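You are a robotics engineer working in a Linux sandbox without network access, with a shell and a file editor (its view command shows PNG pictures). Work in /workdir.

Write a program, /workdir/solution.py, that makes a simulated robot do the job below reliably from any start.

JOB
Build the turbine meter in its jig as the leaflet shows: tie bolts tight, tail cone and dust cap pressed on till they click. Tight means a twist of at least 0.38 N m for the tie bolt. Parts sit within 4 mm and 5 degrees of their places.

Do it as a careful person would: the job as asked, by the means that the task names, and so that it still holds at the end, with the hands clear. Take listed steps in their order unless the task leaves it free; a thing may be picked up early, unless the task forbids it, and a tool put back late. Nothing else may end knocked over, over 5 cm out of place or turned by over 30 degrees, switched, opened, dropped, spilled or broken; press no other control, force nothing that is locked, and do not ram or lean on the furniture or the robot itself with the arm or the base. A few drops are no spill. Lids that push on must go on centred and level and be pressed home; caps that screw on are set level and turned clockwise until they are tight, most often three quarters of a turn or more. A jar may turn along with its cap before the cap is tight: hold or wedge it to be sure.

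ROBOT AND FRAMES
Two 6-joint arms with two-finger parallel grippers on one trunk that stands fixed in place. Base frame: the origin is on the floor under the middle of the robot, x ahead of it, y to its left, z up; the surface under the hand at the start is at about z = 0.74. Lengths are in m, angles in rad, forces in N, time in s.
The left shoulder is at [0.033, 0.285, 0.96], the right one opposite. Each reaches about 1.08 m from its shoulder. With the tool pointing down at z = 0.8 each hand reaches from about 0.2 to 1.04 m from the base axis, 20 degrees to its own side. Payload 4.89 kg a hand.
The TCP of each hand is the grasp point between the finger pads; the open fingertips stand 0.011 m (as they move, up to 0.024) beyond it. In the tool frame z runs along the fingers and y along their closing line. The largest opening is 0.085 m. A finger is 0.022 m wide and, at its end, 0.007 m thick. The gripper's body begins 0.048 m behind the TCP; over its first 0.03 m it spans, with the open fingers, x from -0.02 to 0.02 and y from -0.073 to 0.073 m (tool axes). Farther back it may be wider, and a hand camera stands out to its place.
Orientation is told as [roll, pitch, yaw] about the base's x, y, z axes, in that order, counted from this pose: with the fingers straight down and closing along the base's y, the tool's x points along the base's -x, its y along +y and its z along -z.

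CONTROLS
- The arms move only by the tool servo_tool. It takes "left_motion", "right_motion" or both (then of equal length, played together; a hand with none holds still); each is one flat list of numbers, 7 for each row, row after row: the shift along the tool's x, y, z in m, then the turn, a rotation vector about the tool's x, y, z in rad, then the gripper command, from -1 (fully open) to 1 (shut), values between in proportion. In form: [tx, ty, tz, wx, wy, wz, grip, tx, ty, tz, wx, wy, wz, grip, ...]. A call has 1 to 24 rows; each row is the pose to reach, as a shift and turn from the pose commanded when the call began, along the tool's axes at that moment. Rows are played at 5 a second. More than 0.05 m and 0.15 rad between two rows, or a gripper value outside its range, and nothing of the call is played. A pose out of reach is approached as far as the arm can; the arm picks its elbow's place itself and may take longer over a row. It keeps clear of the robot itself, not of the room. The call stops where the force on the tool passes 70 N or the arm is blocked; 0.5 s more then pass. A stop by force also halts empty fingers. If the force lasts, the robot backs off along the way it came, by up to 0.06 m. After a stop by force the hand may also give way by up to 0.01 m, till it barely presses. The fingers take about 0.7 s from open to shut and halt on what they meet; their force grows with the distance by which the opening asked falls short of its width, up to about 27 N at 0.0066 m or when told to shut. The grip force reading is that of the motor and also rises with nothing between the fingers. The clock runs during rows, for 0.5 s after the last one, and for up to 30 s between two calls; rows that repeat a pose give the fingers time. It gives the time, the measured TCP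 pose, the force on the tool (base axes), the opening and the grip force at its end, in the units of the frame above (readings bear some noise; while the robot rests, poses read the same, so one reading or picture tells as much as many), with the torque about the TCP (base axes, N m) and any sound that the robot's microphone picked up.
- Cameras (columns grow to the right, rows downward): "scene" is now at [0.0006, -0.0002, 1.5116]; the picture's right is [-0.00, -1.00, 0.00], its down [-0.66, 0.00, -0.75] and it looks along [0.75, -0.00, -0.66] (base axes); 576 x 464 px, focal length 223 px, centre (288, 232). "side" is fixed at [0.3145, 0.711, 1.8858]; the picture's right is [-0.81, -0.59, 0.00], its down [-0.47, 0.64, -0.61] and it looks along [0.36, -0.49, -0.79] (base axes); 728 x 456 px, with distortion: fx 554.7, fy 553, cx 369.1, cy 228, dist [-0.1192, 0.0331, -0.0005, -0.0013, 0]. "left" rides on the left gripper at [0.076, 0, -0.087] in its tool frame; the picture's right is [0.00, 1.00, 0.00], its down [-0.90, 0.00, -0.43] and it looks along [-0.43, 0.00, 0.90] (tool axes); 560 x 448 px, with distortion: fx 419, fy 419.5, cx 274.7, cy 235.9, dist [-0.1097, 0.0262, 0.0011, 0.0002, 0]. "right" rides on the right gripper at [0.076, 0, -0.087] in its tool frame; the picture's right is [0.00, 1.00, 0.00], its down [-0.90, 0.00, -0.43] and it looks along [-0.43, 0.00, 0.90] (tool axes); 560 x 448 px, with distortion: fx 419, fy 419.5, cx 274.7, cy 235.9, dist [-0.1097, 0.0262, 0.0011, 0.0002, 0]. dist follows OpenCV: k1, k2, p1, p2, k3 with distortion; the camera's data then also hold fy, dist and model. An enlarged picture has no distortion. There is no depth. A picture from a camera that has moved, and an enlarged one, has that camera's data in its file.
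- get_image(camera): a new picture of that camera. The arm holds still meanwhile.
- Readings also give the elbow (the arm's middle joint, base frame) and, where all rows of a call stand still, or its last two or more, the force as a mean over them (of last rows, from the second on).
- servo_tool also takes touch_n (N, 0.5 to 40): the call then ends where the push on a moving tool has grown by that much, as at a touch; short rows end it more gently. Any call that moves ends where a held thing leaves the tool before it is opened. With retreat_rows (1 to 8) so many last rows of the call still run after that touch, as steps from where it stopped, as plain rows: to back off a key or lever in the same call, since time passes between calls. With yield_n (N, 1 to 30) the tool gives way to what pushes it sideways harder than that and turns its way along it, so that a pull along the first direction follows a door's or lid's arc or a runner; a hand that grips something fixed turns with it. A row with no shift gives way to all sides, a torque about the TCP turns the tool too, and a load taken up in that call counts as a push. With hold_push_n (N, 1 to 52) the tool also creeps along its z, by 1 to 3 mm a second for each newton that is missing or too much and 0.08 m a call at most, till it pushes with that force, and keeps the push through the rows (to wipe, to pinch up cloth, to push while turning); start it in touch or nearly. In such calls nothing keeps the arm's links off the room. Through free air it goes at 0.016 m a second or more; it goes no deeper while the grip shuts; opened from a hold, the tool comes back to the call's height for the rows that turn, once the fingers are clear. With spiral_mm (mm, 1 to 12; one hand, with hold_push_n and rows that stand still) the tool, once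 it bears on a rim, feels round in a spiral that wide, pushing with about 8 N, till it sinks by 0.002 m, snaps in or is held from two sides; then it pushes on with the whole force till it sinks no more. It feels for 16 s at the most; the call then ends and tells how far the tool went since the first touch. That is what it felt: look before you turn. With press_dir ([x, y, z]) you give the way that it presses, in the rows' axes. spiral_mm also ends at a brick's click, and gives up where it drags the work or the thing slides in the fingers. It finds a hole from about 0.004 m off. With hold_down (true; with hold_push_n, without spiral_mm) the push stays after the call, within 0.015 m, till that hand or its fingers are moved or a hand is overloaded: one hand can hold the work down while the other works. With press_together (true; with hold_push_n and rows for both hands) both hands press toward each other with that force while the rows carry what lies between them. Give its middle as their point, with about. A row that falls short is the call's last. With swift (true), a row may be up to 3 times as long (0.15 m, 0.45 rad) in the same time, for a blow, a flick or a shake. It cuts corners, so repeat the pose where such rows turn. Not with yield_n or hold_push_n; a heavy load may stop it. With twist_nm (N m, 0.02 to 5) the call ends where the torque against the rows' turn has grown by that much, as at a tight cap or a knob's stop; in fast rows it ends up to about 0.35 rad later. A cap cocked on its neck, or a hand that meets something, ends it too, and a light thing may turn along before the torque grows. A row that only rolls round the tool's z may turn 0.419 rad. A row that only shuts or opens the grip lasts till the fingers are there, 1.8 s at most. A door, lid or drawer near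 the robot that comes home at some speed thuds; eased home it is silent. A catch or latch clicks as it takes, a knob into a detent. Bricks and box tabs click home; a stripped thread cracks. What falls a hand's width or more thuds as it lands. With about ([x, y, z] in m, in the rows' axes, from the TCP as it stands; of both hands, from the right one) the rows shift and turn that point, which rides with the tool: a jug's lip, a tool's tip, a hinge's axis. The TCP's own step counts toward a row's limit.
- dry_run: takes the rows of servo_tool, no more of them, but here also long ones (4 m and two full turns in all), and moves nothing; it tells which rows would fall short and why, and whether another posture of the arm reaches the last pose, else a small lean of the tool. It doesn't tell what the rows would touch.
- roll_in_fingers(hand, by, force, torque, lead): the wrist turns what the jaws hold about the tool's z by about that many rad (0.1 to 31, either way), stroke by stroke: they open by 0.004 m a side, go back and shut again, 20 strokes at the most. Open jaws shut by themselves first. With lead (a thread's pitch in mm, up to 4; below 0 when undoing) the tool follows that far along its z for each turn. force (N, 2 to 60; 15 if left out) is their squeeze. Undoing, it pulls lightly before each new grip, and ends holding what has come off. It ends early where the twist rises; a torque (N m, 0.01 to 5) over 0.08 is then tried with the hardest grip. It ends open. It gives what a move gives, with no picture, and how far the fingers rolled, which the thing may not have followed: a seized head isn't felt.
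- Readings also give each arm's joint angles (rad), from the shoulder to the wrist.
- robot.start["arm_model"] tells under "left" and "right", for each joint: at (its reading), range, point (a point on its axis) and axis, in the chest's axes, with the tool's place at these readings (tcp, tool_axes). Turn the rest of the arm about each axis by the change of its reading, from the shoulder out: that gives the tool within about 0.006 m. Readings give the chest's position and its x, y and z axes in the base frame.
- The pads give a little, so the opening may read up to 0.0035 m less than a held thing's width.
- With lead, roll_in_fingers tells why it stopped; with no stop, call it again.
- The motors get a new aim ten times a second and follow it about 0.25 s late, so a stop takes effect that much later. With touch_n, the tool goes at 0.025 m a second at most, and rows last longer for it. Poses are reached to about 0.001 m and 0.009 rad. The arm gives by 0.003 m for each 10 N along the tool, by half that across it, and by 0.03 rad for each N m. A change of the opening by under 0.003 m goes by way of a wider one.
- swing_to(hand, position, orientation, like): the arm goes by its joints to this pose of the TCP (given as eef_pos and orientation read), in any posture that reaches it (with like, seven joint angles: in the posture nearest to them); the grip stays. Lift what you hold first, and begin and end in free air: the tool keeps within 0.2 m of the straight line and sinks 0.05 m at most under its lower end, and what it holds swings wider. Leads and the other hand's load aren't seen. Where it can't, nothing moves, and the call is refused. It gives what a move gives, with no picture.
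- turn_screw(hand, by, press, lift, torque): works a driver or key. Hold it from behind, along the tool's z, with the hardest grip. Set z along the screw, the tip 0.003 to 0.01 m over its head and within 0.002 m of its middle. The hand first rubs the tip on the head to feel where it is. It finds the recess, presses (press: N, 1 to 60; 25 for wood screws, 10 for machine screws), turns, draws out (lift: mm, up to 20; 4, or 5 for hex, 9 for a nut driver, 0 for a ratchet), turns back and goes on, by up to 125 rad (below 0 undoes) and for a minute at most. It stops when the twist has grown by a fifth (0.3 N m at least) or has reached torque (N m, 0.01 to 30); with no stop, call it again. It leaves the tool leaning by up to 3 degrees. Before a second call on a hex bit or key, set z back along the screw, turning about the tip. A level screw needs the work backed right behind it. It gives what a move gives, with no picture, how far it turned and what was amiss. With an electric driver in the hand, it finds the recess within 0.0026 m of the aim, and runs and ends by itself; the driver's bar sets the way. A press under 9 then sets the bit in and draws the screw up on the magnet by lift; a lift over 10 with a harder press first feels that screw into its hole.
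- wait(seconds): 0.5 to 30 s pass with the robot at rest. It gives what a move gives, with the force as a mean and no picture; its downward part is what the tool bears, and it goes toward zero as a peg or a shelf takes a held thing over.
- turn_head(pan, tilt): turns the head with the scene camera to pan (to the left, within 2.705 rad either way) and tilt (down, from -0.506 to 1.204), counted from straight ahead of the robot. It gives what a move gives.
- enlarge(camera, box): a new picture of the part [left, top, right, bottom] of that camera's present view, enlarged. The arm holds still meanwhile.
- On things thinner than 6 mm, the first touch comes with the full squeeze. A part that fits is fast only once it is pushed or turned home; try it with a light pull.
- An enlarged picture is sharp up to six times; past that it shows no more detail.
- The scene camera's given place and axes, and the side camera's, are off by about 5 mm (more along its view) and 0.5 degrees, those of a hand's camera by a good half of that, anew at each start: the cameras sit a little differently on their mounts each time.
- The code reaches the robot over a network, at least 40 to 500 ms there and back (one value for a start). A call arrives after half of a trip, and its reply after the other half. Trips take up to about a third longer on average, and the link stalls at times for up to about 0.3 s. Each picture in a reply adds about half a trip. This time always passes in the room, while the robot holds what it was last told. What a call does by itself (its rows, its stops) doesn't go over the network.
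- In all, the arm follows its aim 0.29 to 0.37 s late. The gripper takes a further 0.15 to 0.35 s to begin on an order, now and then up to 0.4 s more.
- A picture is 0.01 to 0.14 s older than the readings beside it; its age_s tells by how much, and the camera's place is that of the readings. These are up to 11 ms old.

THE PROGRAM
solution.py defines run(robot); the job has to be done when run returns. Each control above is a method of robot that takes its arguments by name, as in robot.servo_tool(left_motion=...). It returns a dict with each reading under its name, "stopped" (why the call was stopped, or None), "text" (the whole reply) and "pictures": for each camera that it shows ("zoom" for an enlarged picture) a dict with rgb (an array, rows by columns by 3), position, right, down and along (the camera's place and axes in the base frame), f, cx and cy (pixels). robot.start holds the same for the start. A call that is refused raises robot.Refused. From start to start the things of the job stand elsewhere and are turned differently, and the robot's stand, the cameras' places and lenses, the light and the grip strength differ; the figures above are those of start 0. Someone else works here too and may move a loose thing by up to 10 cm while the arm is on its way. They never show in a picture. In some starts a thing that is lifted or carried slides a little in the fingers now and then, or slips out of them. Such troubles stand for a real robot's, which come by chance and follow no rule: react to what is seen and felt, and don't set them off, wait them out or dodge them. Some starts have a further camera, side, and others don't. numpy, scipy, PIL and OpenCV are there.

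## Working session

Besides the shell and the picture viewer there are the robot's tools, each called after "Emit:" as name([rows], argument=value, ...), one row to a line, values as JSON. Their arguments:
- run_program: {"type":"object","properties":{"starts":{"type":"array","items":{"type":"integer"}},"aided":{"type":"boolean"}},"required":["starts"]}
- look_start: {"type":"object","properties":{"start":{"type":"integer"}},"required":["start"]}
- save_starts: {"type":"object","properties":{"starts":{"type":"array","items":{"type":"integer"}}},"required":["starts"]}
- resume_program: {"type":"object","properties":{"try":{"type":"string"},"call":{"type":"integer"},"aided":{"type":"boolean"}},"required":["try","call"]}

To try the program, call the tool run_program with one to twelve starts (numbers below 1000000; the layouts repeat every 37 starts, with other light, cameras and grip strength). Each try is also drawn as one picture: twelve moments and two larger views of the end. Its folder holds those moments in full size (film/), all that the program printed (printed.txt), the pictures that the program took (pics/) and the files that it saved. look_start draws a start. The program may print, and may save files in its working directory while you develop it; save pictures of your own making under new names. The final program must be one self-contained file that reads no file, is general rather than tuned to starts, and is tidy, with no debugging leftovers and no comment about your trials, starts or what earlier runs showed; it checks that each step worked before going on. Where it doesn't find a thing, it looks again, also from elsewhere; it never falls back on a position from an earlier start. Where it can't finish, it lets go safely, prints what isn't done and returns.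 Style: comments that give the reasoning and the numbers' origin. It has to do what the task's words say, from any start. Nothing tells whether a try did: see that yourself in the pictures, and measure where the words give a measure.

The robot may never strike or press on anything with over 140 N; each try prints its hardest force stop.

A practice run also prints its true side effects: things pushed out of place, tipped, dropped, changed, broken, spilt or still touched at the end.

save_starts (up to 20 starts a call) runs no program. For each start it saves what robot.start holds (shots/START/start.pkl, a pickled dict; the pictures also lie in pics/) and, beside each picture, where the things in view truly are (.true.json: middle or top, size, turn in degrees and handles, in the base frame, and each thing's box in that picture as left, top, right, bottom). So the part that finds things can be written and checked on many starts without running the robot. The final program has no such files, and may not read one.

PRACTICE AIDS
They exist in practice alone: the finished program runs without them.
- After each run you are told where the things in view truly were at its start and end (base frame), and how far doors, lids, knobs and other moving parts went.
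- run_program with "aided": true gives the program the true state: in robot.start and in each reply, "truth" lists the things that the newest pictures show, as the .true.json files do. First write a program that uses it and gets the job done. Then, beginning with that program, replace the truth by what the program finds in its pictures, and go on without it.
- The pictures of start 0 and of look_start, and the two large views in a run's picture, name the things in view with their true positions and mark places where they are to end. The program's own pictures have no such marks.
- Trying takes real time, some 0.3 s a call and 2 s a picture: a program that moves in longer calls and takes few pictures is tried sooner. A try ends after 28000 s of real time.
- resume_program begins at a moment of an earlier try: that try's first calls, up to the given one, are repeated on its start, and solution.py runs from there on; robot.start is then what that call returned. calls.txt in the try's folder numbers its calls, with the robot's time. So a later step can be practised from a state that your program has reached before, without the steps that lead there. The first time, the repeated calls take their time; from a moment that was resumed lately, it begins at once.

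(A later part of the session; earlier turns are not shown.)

```bash
cd /workdir; cat src/c_vision.py src/d_hand.py
```

```text
# --------------------------------------------------------------------------
# Fitting shapes to pictures
# --------------------------------------------------------------------------

class View:
    """An undistorted picture with its camera's pose (x right, y down, z ahead)."""
    DIRECTIONS = 12  # edges are sorted by direction in steps of 15 degrees

    def __init__(self, picture, camera=None, tool=None, opening=None):
        self.rgb, self.f = picture["rgb"], picture["f"]
        self.centre = np.array([picture["cx"], picture["cy"]]) - 0.5
        if "dist" in picture:
            lens = np.diag([self.f, picture.get("fy", self.f), 1.0])
            ideal = np.diag([self.f, self.f, 1.0])
            lens[:2, 2] = ideal[:2, 2] = self.centre
            self.rgb = cv2.undistort(self.rgb, lens, np.array(picture["dist"]), None, ideal)
        self.camera = given_camera(picture) if camera is None else camera
        self.tool, self.opening = tool, opening
        self.hands = [] if tool is None else [(tool, finger_boxes(opening))]
        self.image = cv2.GaussianBlur(self.rgb.astype(np.float32), (0, 0), 0.8)
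        # A root evens out contrast, so that black parts show their edges too.
        self.image = 16 * np.sqrt(self.image + 4)
        self.size = np.array(self.rgb.shape[1::-1])
        self.screens = []  # things that may hide what is fitted
        self.unexplained = np.ones(self.rgb.shape[:2], np.float32)
        self._maps = {}

    @property
    def eye(self):
        return self.camera[:3, 3]

    def project(self, points):
        local = (np.asarray(points) - self.eye) @ self.camera[:3, :3]
        return self.f * local[..., :2] / np.maximum(local[..., 2:], 1e-3) + self.centre

    def rays(self, pixels):
        flat = (np.asarray(pixels, float) - self.centre) / self.f
        return np.concatenate([flat, np.ones_like(flat[..., :1])], -1) @ self.camera[:3, :3].T

    def on_plane(self, pixel, point, normal):
        ray = self.rays(pixel)
        return self.eye + ray * ((point - self.eye) @ normal) / (ray @ normal)

    def scale(self, point):
        """Pixels to the metre at this point."""
        return self.f / max((point - self.eye) @ self.camera[:3, 2], 0.02)

    def shows(self, points, border=4):
        """Whether points lie in the picture and not behind a hand."""
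        pixels = self.project(points)
        inside = ((pixels > border) & (pixels < self.size - 1 - border)).all(-1)
        for tool, boxes in self.hands:
            eye = carry(inverse(tool), self.eye)
            ray = carry(inverse(tool), points) - eye + 1e-9
            for low, high in boxes:
                enter, leave = (low - 0.5 * MM - eye) / ray, (high + 0.5 * MM - eye) / ray
                first = np.minimum(enter, leave).max(-1)
                inside &= (first > np.maximum(enter, leave).min(-1)) | (first > 1)
        return inside

    def outline(self, shape, frame, whole=True, border=4):
        """The shape's visible edge points: in the room, as pixels, and their normals there."""
        points, tangents = shape.edges(carry(inverse(frame), self.eye), whole)
        points, tangents = carry(frame, points), tangents @ frame[:3, :3].T
        seen = self.shows(points, border)
        for screen in self.screens:
            local = inverse(screen.frame)
            seen &= ~screen.shape.hides(carry(local, points), carry(local, self.eye))
        points, pixels = points[seen], self.project(points[seen])
        along = unit(self.project(points + 0.1 * MM * tangents[seen]) - pixels)
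        return points, pixels, along[:, ::-1] * [1, -1]

    def nearest_edges(self, pixels, normals, reach):
        """How far along each normal the likeliest edge lies, and whether there is one."""
        steps = np.arange(-np.ceil(reach) - 1.5, np.ceil(reach) + 1.6, 0.5)
        lines = []
        for aside in (-1.5, 0, 1.5):
            spots = (pixels + aside * normals[:, ::-1] * [1, -1])[:, None]
            spots = (spots + steps[:, None] * normals[:, None]).astype(np.float32)
            lines.append(cv2.remap(self.image, spots, None, cv2.INTER_LINEAR,
                                   borderMode=cv2.BORDER_REPLICATE))
        mean = sum(lines) / 3
        across = np.linalg.norm(mean[:, 2:] - mean[:, :-2], axis=-1)
        along = np.linalg.norm(lines[2] - lines[0], axis=-1)[:, 2:-2] / 3
        before, here, after, steps = across[:, :-2], across[:, 1:-1], across[:, 2:], steps[2:-2]
        # An edge is a peak above the grain that runs within 25 degrees of the model's.
        peak = (here >= before) & (here > after) & (here > 2) & (along < 0.47 * here)
        merit = peak * np.sqrt(here) * np.exp(-(steps / reach) ** 2 * 1.5)
        best = np.arange(len(pixels)), merit.argmax(1)
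        bend = np.minimum(before[best] - 2 * here[best] + after[best], -1e-6)
        offsets = steps[best[1]] + np.clip(0.25 * (before[best] - after[best]) / bend, -0.5, 0.5)
        return offsets, merit[best] > 0

    def tint(self, pixels):
        """The logarithms of red and of blue against green; shade leaves them alone."""
        colours = np.log(cv2.remap(self.rgb, pixels.astype(np.float32), None, cv2.INTER_LINEAR) + 8.0)
        return colours[..., [0, 2]] - colours[..., [1]]

    def explain(self, cloud):
        """Takes the edges of a known thing out of later searches."""
        pixels = np.round(self.project(cloud[self.shows(cloud)])).astype(int)
        if len(pixels):
            dots = np.ones_like(self.unexplained)
            dots[pixels[:, 1], pixels[:, 0]] = 0
            width = 1 + 2 * int(3 * MM * self.scale(cloud.mean(0)))
            self.unexplained *= cv2.erode(dots, np.ones((width, width)))
            self._maps = {}

    def edge_maps(self, shrink):
        """For each direction, how much each pixel of the shrunk picture is an edge of it."""
        if shrink not in self._maps:
            small, wanted = (cv2.resize(each, None, fx=1 / shrink, fy=1 / shrink,
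                                        interpolation=cv2.INTER_AREA)
                             for each in (self.image, self.unexplained))
            dx, dy = (cv2.Sobel(small, -1, *order) / 8 for order in ((1, 0), (0, 1)))
            xx, xy, yy = (dx * dx).sum(-1), (dx * dy).sum(-1), (dy * dy).sum(-1)
            power = xx + yy + 1e-6
            # Shading makes a broad slope; an edge stands out from the slope round it.
            ridge = np.maximum(np.sqrt(power) - 0.85 * cv2.blur(np.sqrt(power), (5, 5)), 0)
            strength = wanted * ridge ** 2 / (ridge ** 2 + 0.8)
            maps = []
            for angle in np.arange(self.DIRECTIONS) * np.pi / self.DIRECTIONS:
                c, s = np.cos(angle), np.sin(angle)
                share = (c * c * xx + 2 * c * s * xy + s * s * yy) / power
                maps.append(cv2.GaussianBlur((strength * share ** 6).astype(np.float32),
                                             (0, 0), 0.8))
            self._maps[shrink] = maps
        return self._maps[shrink]

    def slide(self, shape, frame, doubt, whole=True, grain=0.6 * MM, normal=UP):
        """Slides the shape by up to doubt in the plane of normal. Gives the best match and pose."""
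        middle = carry(frame, shape.middle)
        shrink = max(1, int(round(grain * self.scale(middle))))
        maps = self.edge_maps(shrink)
        # What lies outside the picture counts as not matched, or any scrap would do.
        _, pixels, normals = self.outline(shape, frame, whole, border=-np.inf)
        if len(pixels) < 12:
            return 0.0, frame
        every = 1 + len(pixels) // 250
        cells = np.round((pixels[::every] + 0.5) / shrink - 0.5).astype(int)
        kinds = np.arctan2(normals[::every, 1], normals[::every, 0]) / np.pi * self.DIRECTIONS
        reach = int(doubt * self.scale(middle) / shrink)
        # A straight edge matches anywhere along itself, so a slight slope favours the middle.
        slope = np.linspace(-1, 1, 2 * reach + 1, dtype=np.float32) ** 2 * (reach > 0)
        total = -0.01 * len(cells) * (slope + slope[:, None])
        for (u, v), kind in zip(cells, np.round(kinds).astype(int) % self.DIRECTIONS):
            left, top = max(u - reach, 0), max(v - reach, 0)
            patch = maps[kind][top:max(v + reach + 1, 0), left:max(u + reach + 1, 0)]
            left, top = left - u + reach, top - v + reach
            total[top:top + patch.shape[0], left:left + patch.shape[1]] += patch
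        _, match, _, corner = cv2.minMaxLoc(total)
        pixel = self.project(middle) + (np.array(corner) - reach) * shrink
        return match / len(cells), shifted(frame, self.on_plane(pixel, middle, normal) - middle)


def given_camera(picture):
    axes = np.column_stack([picture[name] for name in ("right", "down", "along")])
    return pose(picture["position"], Rotation.from_matrix(axes).as_matrix())


def edge_equations(view, shape, frame, pivot, reach, whole=True):
    """Linear equations for a shift and a turn about pivot that puts the outline on its edges.

    Gives the rows, their right sides in pixels, and for each outline point whether an
    edge lies within 0.25 mm of it.
    """
    points, pixels, normals = view.outline(shape, frame, whole)
    if len(points) == 0:
        return np.zeros((0, 6)), np.zeros(0), np.zeros(0, bool)
    scale = view.scale(points.mean(0))
    reach = max(reach * scale, 1.5)
    offsets, found = view.nearest_edges(pixels, normals, reach)
    depth = (points - view.eye) @ view.camera[:3, 2]
    away = -((pixels - view.centre) * normals).sum(1) / view.f
    pull = np.c_[normals, away] @ view.camera[:3, :3].T * (view.f / depth)[:, None]
    weights = found / np.sqrt(1 + (offsets / (0.3 * reach)) ** 2)
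    rows = np.c_[pull, np.cross(points - pivot, pull)] * weights[:, None]
    return rows, offsets * weights, found & (abs(offsets) < max(0.25 * MM * scale, 0.8))


def nudged(frame, step, pivot):
    """The frame after a shift and a turn about pivot."""
    rotation = turn(step[3:])
    return pose(pivot + step[:3] + rotation @ (frame[:3, 3] - pivot), rotation @ frame[:3, :3])


FREE = (20 * MM, 20 * MM, 20 * MM, 0.5, 0.5, 0.5)
STANDING = (20 * MM, 20 * MM, 0.01 * MM, 1e-4, 1e-4, 0.5)
COARSE_TO_FINE = np.array([1.2, 0.9, 0.7, 0.5, 0.4, 0.3, 0.3, 0.25]) * MM


def refine(views, shape, frame, slack=FREE, axes=np.eye(3), whole=True, reaches=COARSE_TO_FINE):
    """Fits the pose to the edges. Gives the share of the outline that is matched, and the pose.

    slack: how far the pose may be from the first guess, along and about the given axes.
    """
    # Neighbouring edge points err together, so each counts as good to about 2 pixels.
    spring = 2 * np.kron(np.eye(2), axes.T) / np.array(slack)[:, None]
    moved = np.zeros(6)
    for reach in reaches:
        pivot = carry(frame, shape.middle)
        rows, sides, matched = zip(*[edge_equations(view, shape, frame, pivot, reach, whole)
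                                     for view in views])
        step = np.linalg.lstsq(np.vstack([*rows, spring]),
                               np.concatenate([*sides, -spring @ moved]), rcond=None)[0]
        frame, moved = nudged(frame, step, pivot), moved + step
    return min(each.mean() if len(each) >= 20 else 0.0 for each in matched), frame


# --------------------------------------------------------------------------
# The arms
# --------------------------------------------------------------------------

OPEN = 85 * MM
# The hand camera as drawn: it looks 25.5 degrees inward from beside the fingers.
CAMERA_MOUNT = pose((0.076, 0, -0.087), turn([0, -25.47 * DEG, 0]) @ about_z(np.pi / 2))


def tip_reach(opening):
    """How far the fingertips stand beyond the TCP: they swing on links of 55 mm."""
    return np.sqrt((55 * MM) ** 2 - (opening / 2 - 6.5 * MM) ** 2) - 30.7 * MM


def finger_boxes(opening):
    """Pad, finger and linkage of either side as boxes (low and high corner) in the tool's frame."""
    boxes = []
    for half_width, inner, outer, back, front in ((11, 0, 7, 38, 0), (7.5, 7, 14, 38, 6),
                                                  (18, 0, 33, 100, 38)):
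        for side in (-1, 1):
            corners = np.array([(-half_width, inner, -back), (half_width, outer, -front)]) * MM
            corners = (corners + [0, opening / 2, tip_reach(opening)]) * [1, side, 1]
            boxes.append((corners.min(0), corners.max(0)))
    return boxes


# Palm, wrist, camera with its bracket, and the box opposite it, as seen by the other hand.
BODY_BOXES = np.array([[(-20, -45, -100), (20, 45, -48)], [(-45, -45, -300), (45, 45, -100)],
                       [(38, -16, -126), (100, 16, -81)], [(-56, -19, -121), (-35, 19, -83)]]) * MM


@functools.cache
def hand_boxes(opening):
    return np.concatenate([finger_boxes(opening), BODY_BOXES])


def clearance(tool, opening, cloud, least=0.012):
    """The least distance between the hand and a cloud of points, if under least."""
    x, y, z = tool[:3, :3].T @ (cloud - tool[:3, 3]).T
    for low, high in hand_boxes(opening):
        near = np.flatnonzero(z < high[2] + least)
        near = near[(y[near] > low[1] - least) & (y[near] < high[1] + least)]
        local = np.c_[x[near], y[near], z[near]]
        gaps = np.maximum(np.maximum(low - local, local - high), 0)
        least = np.sqrt((gaps * gaps).sum(1).min(initial=least ** 2))
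    return least


def tool_axes(yaw, pitch=0.0):
    """Fingers down, turned by yaw, then tipped by pitch away from the camera's side."""
    return about_z(yaw) @ turn([0, -pitch, 0]) @ TOOL_DOWN


class Arm:
    # From robot.start["arm_model"]: upper arm plus forearm, the wrist's offsets to the side
    # and ahead, and from the wrist to the TCP.
    LENGTH, SIDEWAYS, AHEAD, HAND = 0.817, 0.134, 0.100, 0.242
    SPARE = 6 * MM  # keeps the elbow bent by 0.24 rad
    ROLL = 2.8  # the last joint turns 3.05 rad either way
    TILT = 63 * DEG  # any flatter, and the wrist would come down to the bench

    def __init__(self, robot, side):
        self.robot, self.side = robot, side
        self.inward = 1 if side == "right" else -1
        self.shoulder = np.array([0.06, -0.42 * self.inward, 0.96])
        # Parked, the hand is over the gap between the robot and the bench.
        self.park = pose((0.45, -0.40 * self.inward, 1.15), TOOL_DOWN)
        self.mount, self.lens = CAMERA_MOUNT, robot.start["pictures"][side]
        self.reply = robot.start
        self.aim = self.tool  # the pose last commanded, which rows are counted from
        self.asked = OPEN
        self.clicks = 0  # how many the microphone has picked up

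    def read(self, name):
        return np.array(self.reply[f"{self.side}_{name}"])

    @property
    def tool(self):
        axes = Rotation.from_euler("xyz", self.read("orientation")).as_matrix()
        return pose(self.read("eef_pos"), axes @ TOOL_DOWN)

    @property
    def opening(self):
        return float(self.read("grip_width"))

    @property
    def force(self):
        return self.read("wrist_force")

    def holds(self, width):
        """Whether the fingers are shut on something this wide. The pads give by up to 3.5 mm."""
        return self.asked == 0 and -4.5 * MM < self.opening - width < 1.5 * MM

    # ---- reach

    def heading(self, point):
        return np.arctan2(*(point - self.shoulder)[1::-1])

    def posture(self, tool):
        """The reach that is left at this pose, and the last joint's angle."""
        wrist = tool[:3, 3] - self.HAND * tool[:3, 2] - self.shoulder
        distance = np.hypot(*wrist[:2])
        if distance < 0.27:  # the hand would meet its own shoulder
            return -1.0, 0.0
        heading = np.arctan2(wrist[1], wrist[0]) - self.inward * np.arcsin(self.SIDEWAYS / distance)
        across = np.array([-np.sin(heading), np.cos(heading), 0])
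        x, y, z = tool[:3, 2]
        ahead = unit([-z * across[1], z * across[0], x * across[1] - y * across[0]])  # z cross across
        joint = wrist - self.AHEAD * ahead - self.inward * self.SIDEWAYS * across
        roll = np.arctan2(-tool[:3, 1] @ ahead, -tool[:3, 0] @ ahead)
        return min(self.LENGTH - self.SPARE - np.linalg.norm(joint), (distance - 0.27) / 4), roll

    def strain(self, tool, lift):
        """What it costs to work at this pose and to come and go by lift; infinite if out of reach."""
        (spare, roll), (spare_above, _) = self.posture(tool), self.posture(shifted(tool, lift))
        spare = min(spare, spare_above)
        if spare < 0 or abs(roll) > self.ROLL or -tool[2, 2] < np.cos(self.TILT):
            return np.inf
        return (roll / 3) ** 2 + (1 - min(spare / 0.025, 1)) ** 2

    def leaned(self, tool, pivot=None, most=50 * DEG):
        """The pose, with the fingers tipped outward about pivot just as far as reach demands."""
        pivot = tool[:3, 3] if pivot is None else pivot
        axis = about_z(self.heading(pivot)) @ [0, -1, 0]
        for angle in np.arange(0, most, 1 * DEG):
            trial = nudged(tool, np.r_[0, 0, 0, angle * axis], pivot)
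            if self.posture(trial)[0] >= 0:
                return trial
        return None

    # ---- moving

    def line(self, start, goal, step, angle):
        """Poses from start to goal. The wrist turns the way that its range allows."""
        ends = []
        for tool in (start, goal):
            upright = tool[:3, :3] @ TOOL_DOWN
            yaw, middle = yaw_of(upright), self.heading(tool[:3, 3]) + self.posture(tool)[1]
            ends.append(np.r_[tool[:3, 3], turn_vector(swing(UP, upright[:, 2]))[:2],
                              middle + wrap(yaw - middle)])
        change = ends[1] - ends[0]
        count = 1 + int(max(np.linalg.norm(change[:3]) / step, np.linalg.norm(change[3:]) / angle))
        return [pose(x[:3], turn([*x[3:5], 0]) @ tool_axes(x[5]))
                for x in np.linspace(*ends, count + 1)[1:]]

    def play(self, poses, opening=None, **options):
        """Runs through the poses. Gives why the robot stopped, or None."""
        self.asked = self.asked if opening is None else float(np.clip(opening, 0, OPEN))
        for first in range(0, len(poses), 24):
            chunk, rows = poses[first:first + 24], []
            for tool in chunk:
                step = inverse(self.aim) @ tool
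                rows += [*step[:3, 3], *turn_vector(step), 1 - 2 * self.asked / OPEN]
            self.take(self.robot.servo_tool(**{self.side + "_motion": [float(x) for x in rows]},
                                            **options), chunk[-1])
            if self.reply["stopped"]:
                return self.reply["stopped"]
        return None

    def take(self, reply, goal=None):
        """Notes a reply. The robot resets its commanded pose wherever it falls short."""
        self.reply = reply
        self.clicks += any(line.startswith("heard") and ("snap" in line or "click" in line)
                           for line in reply["text"].splitlines())
        miss = np.eye(4) if goal is None else inverse(goal) @ self.tool
        # Play in the joints accounts for up to 3 mm and 0.015 rad.
        arrived = np.linalg.norm(miss[:3, 3]) < 3.5 * MM and np.linalg.norm(turn_vector(miss)) < 0.02
        self.aim = goal if goal is not None and arrived and not reply["stopped"] else self.tool

    def move(self, goal, opening=None, step=0.03, angle=0.12, **options):
        """Goes straight to goal; the repeated row lets the arm come to rest."""
        return self.play(self.line(self.aim, goal, step, angle) + [goal], opening, **options)

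    def steer(self, goal, point=(0, 0, 0), **options):
        """Like move, but counted from where this point of the hand truly is.

        A turn of under 0.008 rad is the wrist's play, and would only swing to the other side.
        """
        true = self.tool
        slight = np.linalg.norm(turn_vector(inverse(self.aim) @ true)) < 0.008
        axes = (self.aim if slight else true)[:3, :3]
        self.aim = pose(carry(true, point) - axes @ point, axes)
        return self.move(goal, **options)

    def grip(self, opening):
        self.play([self.aim], opening)

    def rest(self, seconds=0.5):
        self.take(self.robot.wait(seconds=seconds), self.aim)

    # ---- looking

    def viewing(self, point, axes, distance):
        """The pose with these axes from which the camera looks straight at point."""
        return pose(point - axes @ carry(CAMERA_MOUNT, [0, 0, distance]), axes)

    def look(self, point=None, size=None, box=(0, 0, 560, 448)):
        """An enlarged picture: of box, or of a patch of this size around point."""
        if point is not None:
            lens = self.lens
            local = carry(inverse(self.tool @ self.mount), point)
            local[2] = max(local[2], 0.05)
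            pixel = cv2.projectPoints(local, np.zeros(3), np.zeros(3), np.eye(3),
                                      np.array(lens["dist"], float))[0].ravel()
            whole = np.array(lens["rgb"].shape[1::-1])
            # Six times is the most that adds detail.
            half = whole / 2 * np.clip(size * lens["f"] / local[2] / whole[1], 1 / 6, 1)
            middle = np.clip(pixel * lens["f"] + [lens["cx"], lens["cy"]], half, whole - half)
            box = (*(middle - half), *(middle + half))
        picture = self.robot.enlarge(camera=self.side, box=[float(x) for x in box])
        picture = picture["pictures"]["zoom"]
        # The TCP's reading has the truer place. The picture's own axes are a second
        # reading of the orientation, so the two are averaged.
        tool = self.tool
        second = (given_camera(picture) @ inverse(CAMERA_MOUNT))[:3, :3]
        tool = pose(tool[:3, 3], turn(turn_vector(second @ tool[:3, :3].T) / 2) @ tool[:3, :3])
        return View(picture, tool @ self.mount, tool, self.opening)
```

```bash
cd /workdir; cat src/e_board.py src/e_parts.py
```

```text
# --------------------------------------------------------------------------
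# The board. Its frame lies on its top face under the jig's axis, with x toward
# the leaflet. Its fittings keep their places on it.
# --------------------------------------------------------------------------

BOARD_TOP = 0.748  # first guess of the height; the calibration measures it
BOARD_THICKNESS = 8 * MM
BOARD_LOW, BOARD_HIGH = np.array([-0.13, -0.35]), np.array([0.16, 0.35])
PEGS = [(x, y, 0) for y in (0.118, 0.2) for x in (-0.08, 0.002)]
SLEEVES = [(0.05, y, 0) for y in (-0.235, -0.28, -0.325)]
RAILS = [(0.1233, y, 0) for y in (-0.2674, -0.3464)]
GASKET_LEVEL = 9.3 * MM  # on the shoulder of its peg
KEY_PLACE = pose((0.109, -0.2555, 0.013), turn([np.pi / 2, 0, 0]))  # lying across the rails
# Loose parts lie between the bench's front edge and the leaflet.
FIELD_LOW, FIELD_HIGH = np.array([-0.19, -0.57]), np.array([0.225, 0.57])


def block(low, high, step=3):
    """A box (mm) as a cloud of points."""
    sides = [np.linspace(a, b, 2 + int((b - a) / step)) for a, b in zip(low, high)]
    return np.stack(np.meshgrid(*sides), -1).reshape(-1, 3) * MM


# The leaflet is set up a little differently each time. It stays behind this leaning wall.
LEAFLET = block((0, -290, 0), (0, 290, 280), 8) @ turn([0, 20 * DEG, 0]).T + (0.195, 0, -BOARD_THICKNESS)


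def off_board(points):
    """The level step from the board to each point (board frame); zero on the board."""
    points = np.asarray(points)[..., :2]
    return points - np.clip(points, BOARD_LOW, BOARD_HIGH)


def rests(shape, place):
    """The ways the shape may rest near this place: on the board, beside it, or across its edge."""
    beyond = np.maximum(BOARD_LOW - place[:2], place[:2] - BOARD_HIGH)
    doubt = 8 * MM
    ways = [pose((*place[:2], 0))] * int(beyond.max() < max(shape.span - shape.radius, doubt))
    ways += [pose((*place[:2], -BOARD_THICKNESS))] * int(beyond.max() > shape.radius - doubt)
    if -doubt < beyond.max() < shape.span + doubt:
        outward = np.diag(np.sign(place[:2]))[beyond > -shape.radius]
        for x, y in [*outward] + [unit(outward.sum(0))] * (len(outward) == 2):
            # Its rim is on the bench, and the board's edge is one to two radii from there.
            for lever in np.linspace(shape.radius, 2 * shape.span, 3):
                lean = min(np.arcsin(BOARD_THICKNESS / lever), 42 * DEG)
                axes = turn(lean * np.array([-y, x, 0]))
                foot = np.r_[place[:2], shape.radius * np.sin(lean) - BOARD_THICKNESS]
                ways.append(pose(foot - axes[:, 2] * [1, 1, 0] * shape.height / 2, axes))
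    return ways


def find_board(view):
    """Matches the brown board on the green bench. Gives the contrast and the board's frame."""
    cell = 5 * MM
    xs, ys = np.arange(-0.1, 1.5, cell), np.arange(-1.4, 1.4, cell)
    plane = np.stack([*np.meshgrid(xs, ys, indexing="ij"), np.full((len(xs), len(ys)), BOARD_TOP)], -1)
    colours = np.log(view.rgb.astype(np.float32) + 12)
    redness = colours[..., 0] - colours[..., 1]
    redness = np.clip(redness - np.median(redness), -0.12, 0.2)
    plan = cv2.remap(redness, view.project(plane).astype(np.float32), None, cv2.INTER_LINEAR)
    half = 90
    steps = np.arange(-half, half + 1) * cell
    grid = np.stack(np.meshgrid(steps, steps, indexing="ij"), -1)
    plan = np.pad(plan, half)
    best = (0.0, None)
    for yaw in np.arange(-88, 89, 1.5) * DEG:  # the robot stands on the front side
        local = grid @ about_z(yaw)[:2, :2]
        outside = np.maximum(BOARD_LOW - local, local - BOARD_HIGH).max(-1)
        inner, rim = (outside < 0) & (outside > -0.05), (outside > 0) & (outside < 0.04)
        template = (inner / inner.sum() - rim / rim.sum()).astype(np.float32)
        _, contrast, _, (column, row) = cv2.minMaxLoc(cv2.matchTemplate(plan, template, cv2.TM_CCORR))
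        if contrast > best[0]:
            best = contrast, pose((xs[row], ys[column], BOARD_TOP), about_z(yaw))
    return best


def best_yaw(view, shape, frame, span, step=3 * DEG, doubt=1.5 * MM):
    """Turns the shape about its axis, within span, to where its extras match best."""
    trials = [view.slide(shape, spun(frame, angle), doubt)
              for angle in np.arange(-span / 2, span / 2, step)]
    return max(trials, key=lambda trial: trial[0])


def calibrate(sights, jig):
    """Finds the cameras' true mounts and the jig's pose from views of the jig.

    sights: (arm, view) pairs. Turning the hand moves a wrong mount's idea of the jig about,
    so the mounts are right when all views agree. Gives the worst view's match and the jig.
    """
    arms = list(dict.fromkeys(arm for arm, _ in sights))
    found = [refine([view], BASE, view.slide(BASE, jig, 15 * MM)[1])[1]
             for _, view in sights]
    seen = [inverse(view.camera) @ frame for (_, view), frame in zip(sights, found)]
    # How firmly each view holds the jig, softened by the noise of the arm's readings.
    weights = []
    for (_, view), frame in zip(sights, found):
        rows = edge_equations(view, BASE, frame, view.eye, 0.3 * MM)[0]
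        spread = np.linalg.inv(rows.T @ rows / 4 + np.eye(6)) + np.diag([(0.12 * MM) ** 2] * 3 + [4e-4 ** 2] * 3)
        weights.append(np.linalg.cholesky(np.linalg.inv(spread)).T)

    def unpack(x):
        mounts = {arm: CAMERA_MOUNT @ pose(x[4 + 6 * k:][:3], turn(x[7 + 6 * k:][:3]))
                  for k, arm in enumerate(arms)}
        return pose(jig[:3, 3] + x[:3], about_z(x[3]) @ jig[:3, :3]), mounts

    def misfit(x):
        frame, mounts = unpack(x)
        parts = [x[4:] / np.tile([4 * MM] * 3 + [0.008] * 3, len(arms))]  # the mounts' tolerance
        for (arm, view), local, weight in zip(sights, seen, weights):
            camera = view.tool @ mounts[arm]
            error = camera @ local @ inverse(frame)
            eye = camera[:3, 3]
            parts.append(weight @ np.r_[carry(error, eye) - eye, turn_vector(error)])
        return np.concatenate(parts)

    x = least_squares(misfit, np.zeros(4 + 6 * len(arms)), loss="soft_l1", f_scale=2, x_scale=MM).x
    jig, mounts = unpack(x)
    for arm, view in sights:
        arm.mount, view.camera = mounts[arm], view.tool @ mounts[arm]
    return [refine([view], BASE, jig, slack=[0.15 * MM] * 3 + [1e-3] * 3, reaches=[0.3 * MM] * 2)[0]
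            for _, view in sights], jig



def headroom(tool, opening):
    """How far the hand may sink from this pose (board frame).

    The fingertips keep 1.2 mm over the board or the bench, the rest of the hand 8 mm.
    """
    tips = [(x * MM, side * (opening / 2 + y * MM), tip_reach(opening) - back * MM)
            for x in (-11, 0, 11) for y, back in ((0, 0), (7, 0), (14, 6)) for side in (-1, 1)]
    tips = carry(tool, tips)
    floor = -BOARD_THICKNESS * (np.linalg.norm(off_board(tips), axis=1) > 1.5 * MM)
    body = (hand_boxes(opening)[4:] * tool[2, :3]).min(1).sum(1).min() + tool[2, 3]
    return min((tips[:, 2] - floor).min() - 1.2 * MM, body - 8 * MM)


# --------------------------------------------------------------------------
# The parts
# --------------------------------------------------------------------------

class Thing:
    """A shape and its pose in the room; None while that isn't known."""

    def __init__(self, shape, frame=None):
        self.shape, self.frame = shape, frame

    @property
    def cloud(self):
        return carry(self.frame, self.shape.cloud)

    def middle(self, frame=None):
        return carry(self.frame if frame is None else frame, self.shape.middle)


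class Part(Thing):
    """A thing to be picked up.

    tint: its usual colour, as View.tint gives it.
    width: the diameter at which it is gripped; zone: between which heights over its foot it
    has that diameter; tips: how high the fingertips should be (all in mm).
    """

    def __init__(self, name, shape, tint, width, zone, tips):
        super().__init__(shape)
        self.name, self.tint = name, np.array(tint)
        self.width, self.zone, self.tips = width * MM, np.array(zone) * MM, tips * MM
        self.propped = False  # it rests on a fitting or on the stack, at a known height
        self.misses = []  # places where a close look didn't find it

    def grasp(self, yaw, pitch):
        """The tool's pose in the part's frame. Tipped pads take it near their lower corner."""
        axes = tool_axes(yaw, pitch)
        contact = [5 * MM * np.clip(pitch / (16 * DEG), -1, 1), 0, tip_reach(self.width)]
        return pose(UP * self.tips - axes @ contact, axes)

    def bite(self, hold):
        """Over what length the pads bear on the part."""
        heights = np.arange(*self.zone, 0.2 * MM)
        x, _, z = carry(inverse(hold), heights[:, None] * UP).T
        return 0.2 * MM * ((abs(x) < 11 * MM) & (z < tip_reach(self.width))).sum()

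    def stances(self):
        """The grasps worth trying as it stands or lies now, each with its cost."""
        if lean_of(self.frame) < 45 * DEG:
            return [((pitch / 20) ** 2, self.grasp(yaw * DEG, pitch * DEG))
                    for yaw in range(0, 360, 15) for pitch in range(-32, 41, 8)]
        return self.side_stances()

    def side_stances(self):
        """Slanting grasps, in which the hand can stand the part up or lay it down.

        The fingers close along the part's x, which is level both ways.
        """
        return [(abs(abs(pitch) - 60) / 20, self.grasp(yaw * DEG, pitch * DEG))
                for yaw in (-90, 90) for pitch in (-90, -60, -55, -50, -45, 45, 50, 55, 60, 90)]

    def discord(self, view, frame):
        """Zero if the picture has the part's colour at this pose, more as it differs."""
        points = carry(frame, self.shape.body[0].cloud[::3])
        points = points[view.shows(points)]
        if len(points) < 5:
            return 1.0
        tint = np.median(view.tint(view.project(points)[None])[0], 0)
        # Light and camera may halve or double the saturation, and add a cast of about 0.1.
        expected = self.tint * np.clip(tint @ self.tint / (self.tint @ self.tint), 0.55, 2)
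        return max(np.linalg.norm(tint - expected) - 0.1 - 0.2 * np.linalg.norm(expected), 0.0)


def scattered_parts():
    """The biggest and most colourful come first: once found, they can't be taken for others."""
    return [Part("outlet flange", FLANGE, (-0.5, 0.33), 40, (12, 35), 17),
            Part("inlet spool", SPOOL, (-0.36, 0.28), 50, (0, 29), 10),
            Part("dust cap", CAP, (0.38, -0.58), 45.8, (0, 13), 2.5),
            Part("rotor", ROTOR, (1.0, -0.05), 30, (0, 13), 2.5),
            Part("clear housing", HOUSING, (-0.02, -0.01), 50, (10, 49), 28),
            Part("shaft carrier", CARRIER, (-0.01, 0.0), 50, (0, 13.5), 2.5),
            Part("pick-up collar", COLLAR, (0.04, -0.05), 59, (0, 14), 2.5),
            Part("flow straightener", STRAIGHTENER, (0.05, -0.13), 31.6, (0, 29.5), 20),
            Part("bearing", BEARING, (0.1, -0.06), 16, (0, 7.7), 1.5),
            Part("bearing", BEARING, (0.1, -0.06), 16, (0, 7.7), 1.5),
            Part("tail cone", CONE, (0.05, -0.08), 16, (0, 11.5), 2.5)]


def laid_out_parts(board):
    """The parts that begin on the board's fittings."""
    gasket = "gasket", GASKET, (-0.39, -0.37), 50, (0, 4), -1
    bolt = "tie bolt", BOLT, (0.03, -0.03), 13, (130, 138), 131
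    key = "hex key", KEY, (0.03, -0.03), 6.8, (0, 82), 61
    parts = []
    for kind, place in ([(gasket, pose(place + UP * GASKET_LEVEL)) for place in PEGS]
                        + [(bolt, pose(place)) for place in SLEEVES] + [(key, KEY_PLACE)]):
        parts.append(Part(*kind))
        parts[-1].frame, parts[-1].propped = board @ place, True
    return parts


def way_in(hold):
    """From where the hand comes (part's frame): along the axis, or along well slanted fingers."""
    return UP if hold[2, 2] < -np.cos(42 * DEG) else -hold[:3, 2]


def likeliest(view, shape, ways, doubt):
    """Tries each of several poses. Gives the best match and pose."""
    match, frame = max((view.slide(shape, way, doubt, whole=False) for way in ways),
                       key=lambda trial: trial[0])
    if shape.period and lean_of(frame) < 45 * DEG:
        return best_yaw(view, shape, frame, shape.period)
    return match, frame


def search(part, views, board):
    """Looks all over the field for the part. Gives the merit and pose of the likeliest find."""
    def rated(view, match, frame):
        place = carry(inverse(board), part.middle(frame))
        inside = (place[:2] > FIELD_LOW).all() and (place[:2] < FIELD_HIGH).all()
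        misses = sum(apart(frame, miss) < 0.012 for miss in part.misses)
        return inside * match - 3 * part.discord(view, frame) - 0.15 * misses, frame, place, view

    spots = block((*FIELD_LOW / MM + 20, 0), (*FIELD_HIGH / MM - 20, 0), 65)[::2]
    upright = [rated(view, *view.slide(part.shape, board @ pose(spot), 0.035, whole=False))
               for view in views for spot in spots[view.shows(carry(board, spots))]]
    finds = []
    for _, _, place, view in sorted(upright, key=lambda trial: -trial[0]):
        if len(finds) < 5 and all(np.linalg.norm(place - find[2]) > 0.015 for find in finds):
            ways = [board @ way for way in rests(part.shape, place)]
            finds.append(rated(view, *likeliest(view, part.shape, ways, 0.012)))
    return max(finds, key=lambda find: find[0])[:2]
```

```bash
cd /workdir; cat src/f_bench.py
```

```text
# --------------------------------------------------------------------------
# The bench: where things are, and safe moves among them
# --------------------------------------------------------------------------

FOUND = 0.36  # true finds rate 0.4 to 0.8 in a survey, chance ones up to 0.35
MATCHED = 0.55  # a close fit matches 0.65 to 1 of a true outline, and under 0.5 of a false one
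HOVER = 65 * MM  # the hand looks from this far before its grasp; a bolt is then out of its sleeve
ABOVE = 20 * MM  # a part is measured in the fingers this far over the stack
RETREAT = 40 * MM  # the hand looks at its work from this far back

# Where a part is to go. seats: its poses there, which differ only by a turn about the axis.
# entry: how far over its seat it first meets anything. drop: how far over its seat it may be
# let go, where the fingers can't follow it. host: the cloud of what it goes on; others: of the
# rest that stands near. mark: the thing that it meets first.
Goal = collections.namedtuple("Goal", "seats entry drop host others mark")
# hold: the tool's pose in the part's frame. seat: the goal's pose that suits this hold.
Grasp = collections.namedtuple("Grasp", "arm hold opening seat")


def passage(tool, way, opening, cloud):
    """The hand's least clearance at this pose and on its way from there."""
    return min(clearance(shifted(tool, share * way), opening, cloud) for share in (0, 0.25, 0.5, 1))


def turns(frame, period=None):
    """The poses in which a shape of this period looks the same; a choice of them if it is round."""
    return [spun(frame, angle) for angle in np.arange(0, 2 * np.pi - 0.01, period or 15 * DEG)]


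def rising(frame):
    """The direction in which a part comes off its seat."""
    return frame[:3, 2] if lean_of(frame) < 5 * DEG else UP


class Bench:
    def __init__(self, robot):
        self.robot = robot
        self.arms = [Arm(robot, side) for side in ("left", "right")]
        self.workers = []  # the arms that reach the jig
        self.board = None
        self.pegs, self.sleeves, self.rails = [], [], []
        self.stack = []  # the jig with its base, and all that is fitted
        self.loose = scattered_parts()
        self.surveys = 0

    def things(self, *without):
        return [thing for thing in self.pegs + self.sleeves + self.rails + self.stack + self.loose
                if thing not in without and thing.frame is not None]

    def obstacles(self, point, *without):
        """The points of all things that a hand working at point could meet."""
        cloud = np.vstack([thing.cloud for thing in self.things(*without)]
                          + [carry(self.board, LEAFLET)])
        # Seen from above, the hand's body ends 0.1 m from the TCP; leaning adds to that.
        return cloud[np.hypot(*(cloud - point)[:, :2].T) < 0.17 + 1.2 * (cloud[:, 2] - point[2])]

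    # ---- moving

    def travel(self, arm, goal, opening=None, below=0.025):
        """Goes to goal by way of a height that clears everything on the bench.

        below: how far the fingers or their load hang under the TCP.
        """
        for other in self.arms:
            if other is not arm:
                self.park(other)
        self.cross(arm, goal, opening, below)

    def park(self, arm):
        if apart(arm.aim, arm.park) > 0.01:
            self.cross(arm, arm.park, None, 0.025)

    def cross(self, arm, goal, opening, below):
        # The bolts in their sleeves stand 138 mm high, the finished meter 165 mm.
        height = self.board[2, 3] + 0.18 + below
        start = [arm.aim]
        if apart(arm.aim, goal) > 0.015 or np.linalg.norm(turn_vector(inverse(arm.aim) @ goal)) > 0.2:
            for end in (arm.aim, goal):
                over = arm.leaned(shifted(end, UP * max(height - end[2, 3], 0)))
                start += arm.line(start[-1], end if over is None else over, 0.04, 0.13)
        path = start[1:] + arm.line(start[-1], goal, 0.03, 0.12)
        stopped = arm.play(path + [goal], opening)
        if stopped:
            raise Trouble(f"the {arm.side} arm was stopped on its way: {stopped}")

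    def sight(self, arm, point, yaw, pitch, distance):
        """Takes the hand to where its camera looks at point."""
        goal = arm.leaned(arm.viewing(point, tool_axes(yaw, pitch), distance), point)
        if goal is None:
            raise Trouble(f"the {arm.side} arm can't get a view of {np.round(point, 2)}")
        self.travel(arm, goal, OPEN)

    # ---- finding

    def find_jig(self):
        contrast, self.board = find_board(View(self.robot.start["pictures"]["scene"]))
        jig = self.board[:3, 3]
        self.workers = [arm for arm in self.arms if np.hypot(*(jig - arm.shoulder)[:2]) < 0.97]
        sights = []
        for arm in self.workers:
            heading = arm.heading(jig)
            if not sights:
                self.sight(arm, jig, heading, 0, 0.3)
                view = arm.look(jig, 0.22)
                frame = view.slide(BASE, self.board, 0.04, grain=1 * MM)[1]
                match, self.board = refine([view], BASE, best_yaw(view, BASE, frame, 18 * DEG)[1], STANDING)
                note("jig", contrast, match)
                jig = self.board[:3, 3]
            for yaw, pitch, distance in ((0, -20, 0.24), (80, 0, 0.23), (0, 20, 0.27), (-80, 0, 0.23)):
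                self.sight(arm, jig, heading + yaw * DEG, pitch * DEG, distance)
                sights.append((arm, arm.look(jig, 0.15)))
        matches, self.board = calibrate(sights, self.board)
        note("calibrated", matches, self.board)
        self.furnish()

    def furnish(self):
        """Enters what has its place on the board."""
        self.stack = [Thing(JIG_PINS, self.board), Thing(BASE, self.board)]
        self.pegs, self.sleeves, self.rails = (
            [Thing(shape, self.board @ pose(place)) for place in places]
            for shape, places in ((PEG, PEGS), (SLEEVE, SLEEVES), (RAIL, RAILS)))
        self.loose += laid_out_parts(self.board)

    def survey(self):
        """Pictures the whole field and finds the loose parts. Each survey stands elsewhere."""
        yaw, pitch, distance = ((0, 0, 0.6), (50, -12, 0.5), (-50, -12, 0.5))[self.surveys % 3]
        self.surveys += 1
        views = []
        for side in (-1, 1):
            spot = carry(self.board, (0.11 if yaw == 0 else 0.02, 0.24 * side, 0))
            arm = min(self.workers, key=lambda each: np.linalg.norm(spot - each.shoulder))
            self.sight(arm, spot, yaw_of(self.board) + yaw * side * DEG, pitch * DEG, distance)
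            views += [arm.look(carry(self.board, (x, y * side, 0)), 0.27)
                      for x in (-0.075, 0.11) for y in (0.125, 0.4)]
        # A part keeps its place if a picture shows it there, or if none has a clear view of it.
        for part in self.loose:
            if part.frame is not None and not part.propped:
                matches = [view.slide(part.shape, part.frame, 3 * MM)[0] for view in views
                           if view.shows(part.cloud).all()]
                note("still", part.name, matches)
                if max(matches, default=1) < FOUND:
                    part.frame = None
        for thing, view in itertools.product(self.things(), views):
            view.explain(thing.cloud)
        for part in [part for part in self.loose if part.frame is None]:
            merit, frame = search(part, views, self.board)
            note("survey", part.name, merit, frame)
            if merit > FOUND:
                part.frame = frame
                for view in views:
                    view.explain(part.cloud)

    def close_view(self, arm, part, frame, margin):
        """An enlarged picture of the part at this pose."""
        view = arm.look(part.middle(frame), 2 * part.shape.span + part.shape.height / 2 + margin)
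        view.screens = [thing for thing in self.things(part) if apart(thing.frame, frame) < 0.08]
        return view

    def side_view(self, arm, point, mark):
        """A picture of what the arm holds at point, taken by the idle hand from its parking place.

        That far off, the camera's aim errs by some mm. The mark, whose place is known, sets it right.
        """
        other = next(each for each in self.arms if each is not arm)
        x, y, z = point - other.park[:3, 3]
        pitch = min(np.arctan2(np.hypot(x, y), -z) - 25 * DEG, 40 * DEG)
        goal = pose(other.park[:3, 3], tool_axes(np.arctan2(y, x), pitch))
        if np.linalg.norm(turn_vector(inverse(other.aim) @ goal)) > 0.15 or other.asked < OPEN:
            other.move(goal, OPEN)
        top = carry(mark.frame, UP * mark.shape.height)
        view = other.look((point + top) / 2 + UP * 0.005, 0.13 + np.linalg.norm(point - top) / 2)
        view.hands.append((arm.tool, hand_boxes(arm.opening)))
        view.screens = [thing for thing in self.things(mark) if apart(thing.frame, mark.frame) < 0.08]
        axes = view.camera[:3, :3]
        frame = view.slide(mark.shape, mark.frame, 0.012, normal=axes[:, 2])[1]
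        match, frame = refine([view], mark.shape, frame, [5 * MM] * 2 + [1e-5] * 4, axes)
        note("side", "mark", match, axes.T @ (frame - mark.frame)[:3, 3] / MM, view=view, shape=mark.shape, fit=frame)
        view.camera = shifted(view.camera, (mark.frame - frame)[:3, 3])
        view.screens.append(mark)
        return view

    def locate(self, arm, part):
        """Measures the part's pose in a close picture, and says whether it is there."""
        shape, known = part.shape, part.frame
        view = self.close_view(arm, part, known, 0.025)
        if part.propped:
            lean = 1e-4 if shape is BOLT else 0.03
            match, frame = refine([view], shape, likeliest(view, shape, [known], 0.01)[1],
                                  (0.01, 0.01, 0.01 * MM, lean, lean, 0.2))
            error, free = 0, frame
        else:
            ways = [self.board @ way for way in rests(shape, carry(inverse(self.board), part.middle()))]
            trials = [view.slide(shape, way, 0.01, whole=False) for way in [known] + ways]
            slack = (0.01, 0.01, 2 * MM, 0.2, 0.2, 0.2)
            trials = [refine([view], shape, frame, slack, whole=False)
                      for _, frame in sorted(trials, key=lambda trial: -trial[0])[:3]]
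            frame = max(trials, key=lambda trial: trial[0])[1]
            match, frame = refine([view], shape, likeliest(view, shape, [frame], 1 * MM)[1], slack)
            free = frame
            if lean_of(frame) < 2.5 * DEG:
                level = np.r_[0, 0, 0, turn_vector(swing(frame[:3, 2], UP))]
                frame = nudged(frame, level, part.middle(frame))
            # One picture tells the distance poorly, but the lowest point rests on something.
            lowest = carry(frame, shape.cloud)[:, 2].min() - self.board[2, 3]
            error = min(-lowest, -BOARD_THICKNESS - lowest, key=abs)
            ray = part.middle(frame) - view.eye
            frame = shifted(frame, ray * error / ray[2])
        note("locate", part.name, match, frame, error / MM, lean_of(free) / DEG, part.discord(view, frame), view=view, shape=shape, fit=free)
        if match < MATCHED or abs(error) > 5 * MM or part.discord(view, frame) > 0.1:
            part.misses.append(known)
            part.frame, part.propped = None, False
            return False
        if not shape.period and lean_of(frame) < 45 * DEG:  # a round part's turn is ours to choose
            frame = pose(frame[:3, 3], swing(known[:3, 2], frame[:3, 2]) @ known[:3, :3])
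        part.frame = frame
        return True

    # ---- planning

    def goal(self, part, seats, host, drop=0.0):
        """Describes a place for the part on or in the host things."""
        frame = seats[0]
        others = self.obstacles(frame[:3, 3], part, *host)
        entry, mark, near = 0.0, None, [np.zeros((0, 3))]
        for thing in host:
            cloud = thing.cloud - frame[:3, 3]
            top = cloud[np.hypot(*cloud[:, :2].T) < part.shape.radius + 5 * MM, 2].max(initial=0)
            if top > entry:
                entry, mark = top, thing
            near.append(thing.cloud[cloud[:, 2] > -0.02])
        return Goal(seats, entry, drop, np.vstack(near), others, mark)

    def holds(self, part, stances):
        """The grasps that reach the part where it lies: (cost, arm, hold), the cheapest first."""
        found = []
        higher = UP if lean_of(part.frame) < 45 * DEG else part.frame[2, :3]
        for cost, hold in stances:
            lack = max(-headroom(inverse(self.board) @ part.frame @ hold, part.width), 0)
            hold = shifted(hold, higher * lack / (higher @ part.frame[2, :3]))
            bite, way = part.bite(hold), part.frame[:3, :3] @ way_in(hold) * HOVER
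            if bite > 3 * MM:
                found += [(cost + (2 * lack / bite) ** 2 + arm.strain(part.frame @ hold, way), arm, hold)
                          for arm in self.workers]
        return sorted((each for each in found if each[0] < np.inf), key=lambda each: each[0])

    def best_seat(self, arm, part, hold, goal):
        """The easiest of the goal's poses at which the hand has room, with its cost."""
        lift, opening = UP * (goal.entry + ABOVE), part.width + 8 * MM
        seats = goal.seats
        costs = [arm.strain(seat @ hold, lift) for seat in seats]
        for k in np.argsort(costs)[:np.isfinite(costs).sum()]:
            tool = shifted(seats[k], UP * goal.drop) @ hold
            ways = lift, seats[k][:3, :3] @ way_in(hold) * RETREAT
            if headroom(inverse(self.board) @ tool, opening) > -0.5 * MM and all(
                    passage(tool, way, opening, cloud) > room for way in ways
                    for cloud, room in ((goal.host, 0.3 * MM), (goal.others, 4 * MM))):
                return costs[k], seats[k]
        return np.inf, None

    def plan(self, part, goal, stances):
        """The Grasp that suits both the part's place and the goal, or None."""
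        cloud = self.obstacles(part.middle(), part)
        least, best = np.inf, None
        for cost, arm, hold in self.holds(part, stances):
            if cost + 0.3 > least:
                break
            way = way_in(hold) * HOVER
            if passage(hold, way, part.width + 4 * MM, part.shape.cloud) < 1.5 * MM:
                continue
            # Open by 7 mm a side, or by 3 mm where room is short; 12 mm of room is plenty.
            tool, way = part.frame @ hold, part.frame[:3, :3] @ way
            crowding, opening = min(
                (extra + 12 * MM / max(passage(tool, way, opening, cloud), 1e-6) - 1, opening)
                for extra, opening in ((0, part.width + 14 * MM), (1.5, part.width + 6 * MM)))
            if crowding < 12 and cost + crowding < least:
                strain, seat = self.best_seat(arm, part, hold, goal)
                if cost + crowding + strain < least:
                    least, best = cost + crowding + strain, Grasp(arm, hold, opening, seat)
        return best
```

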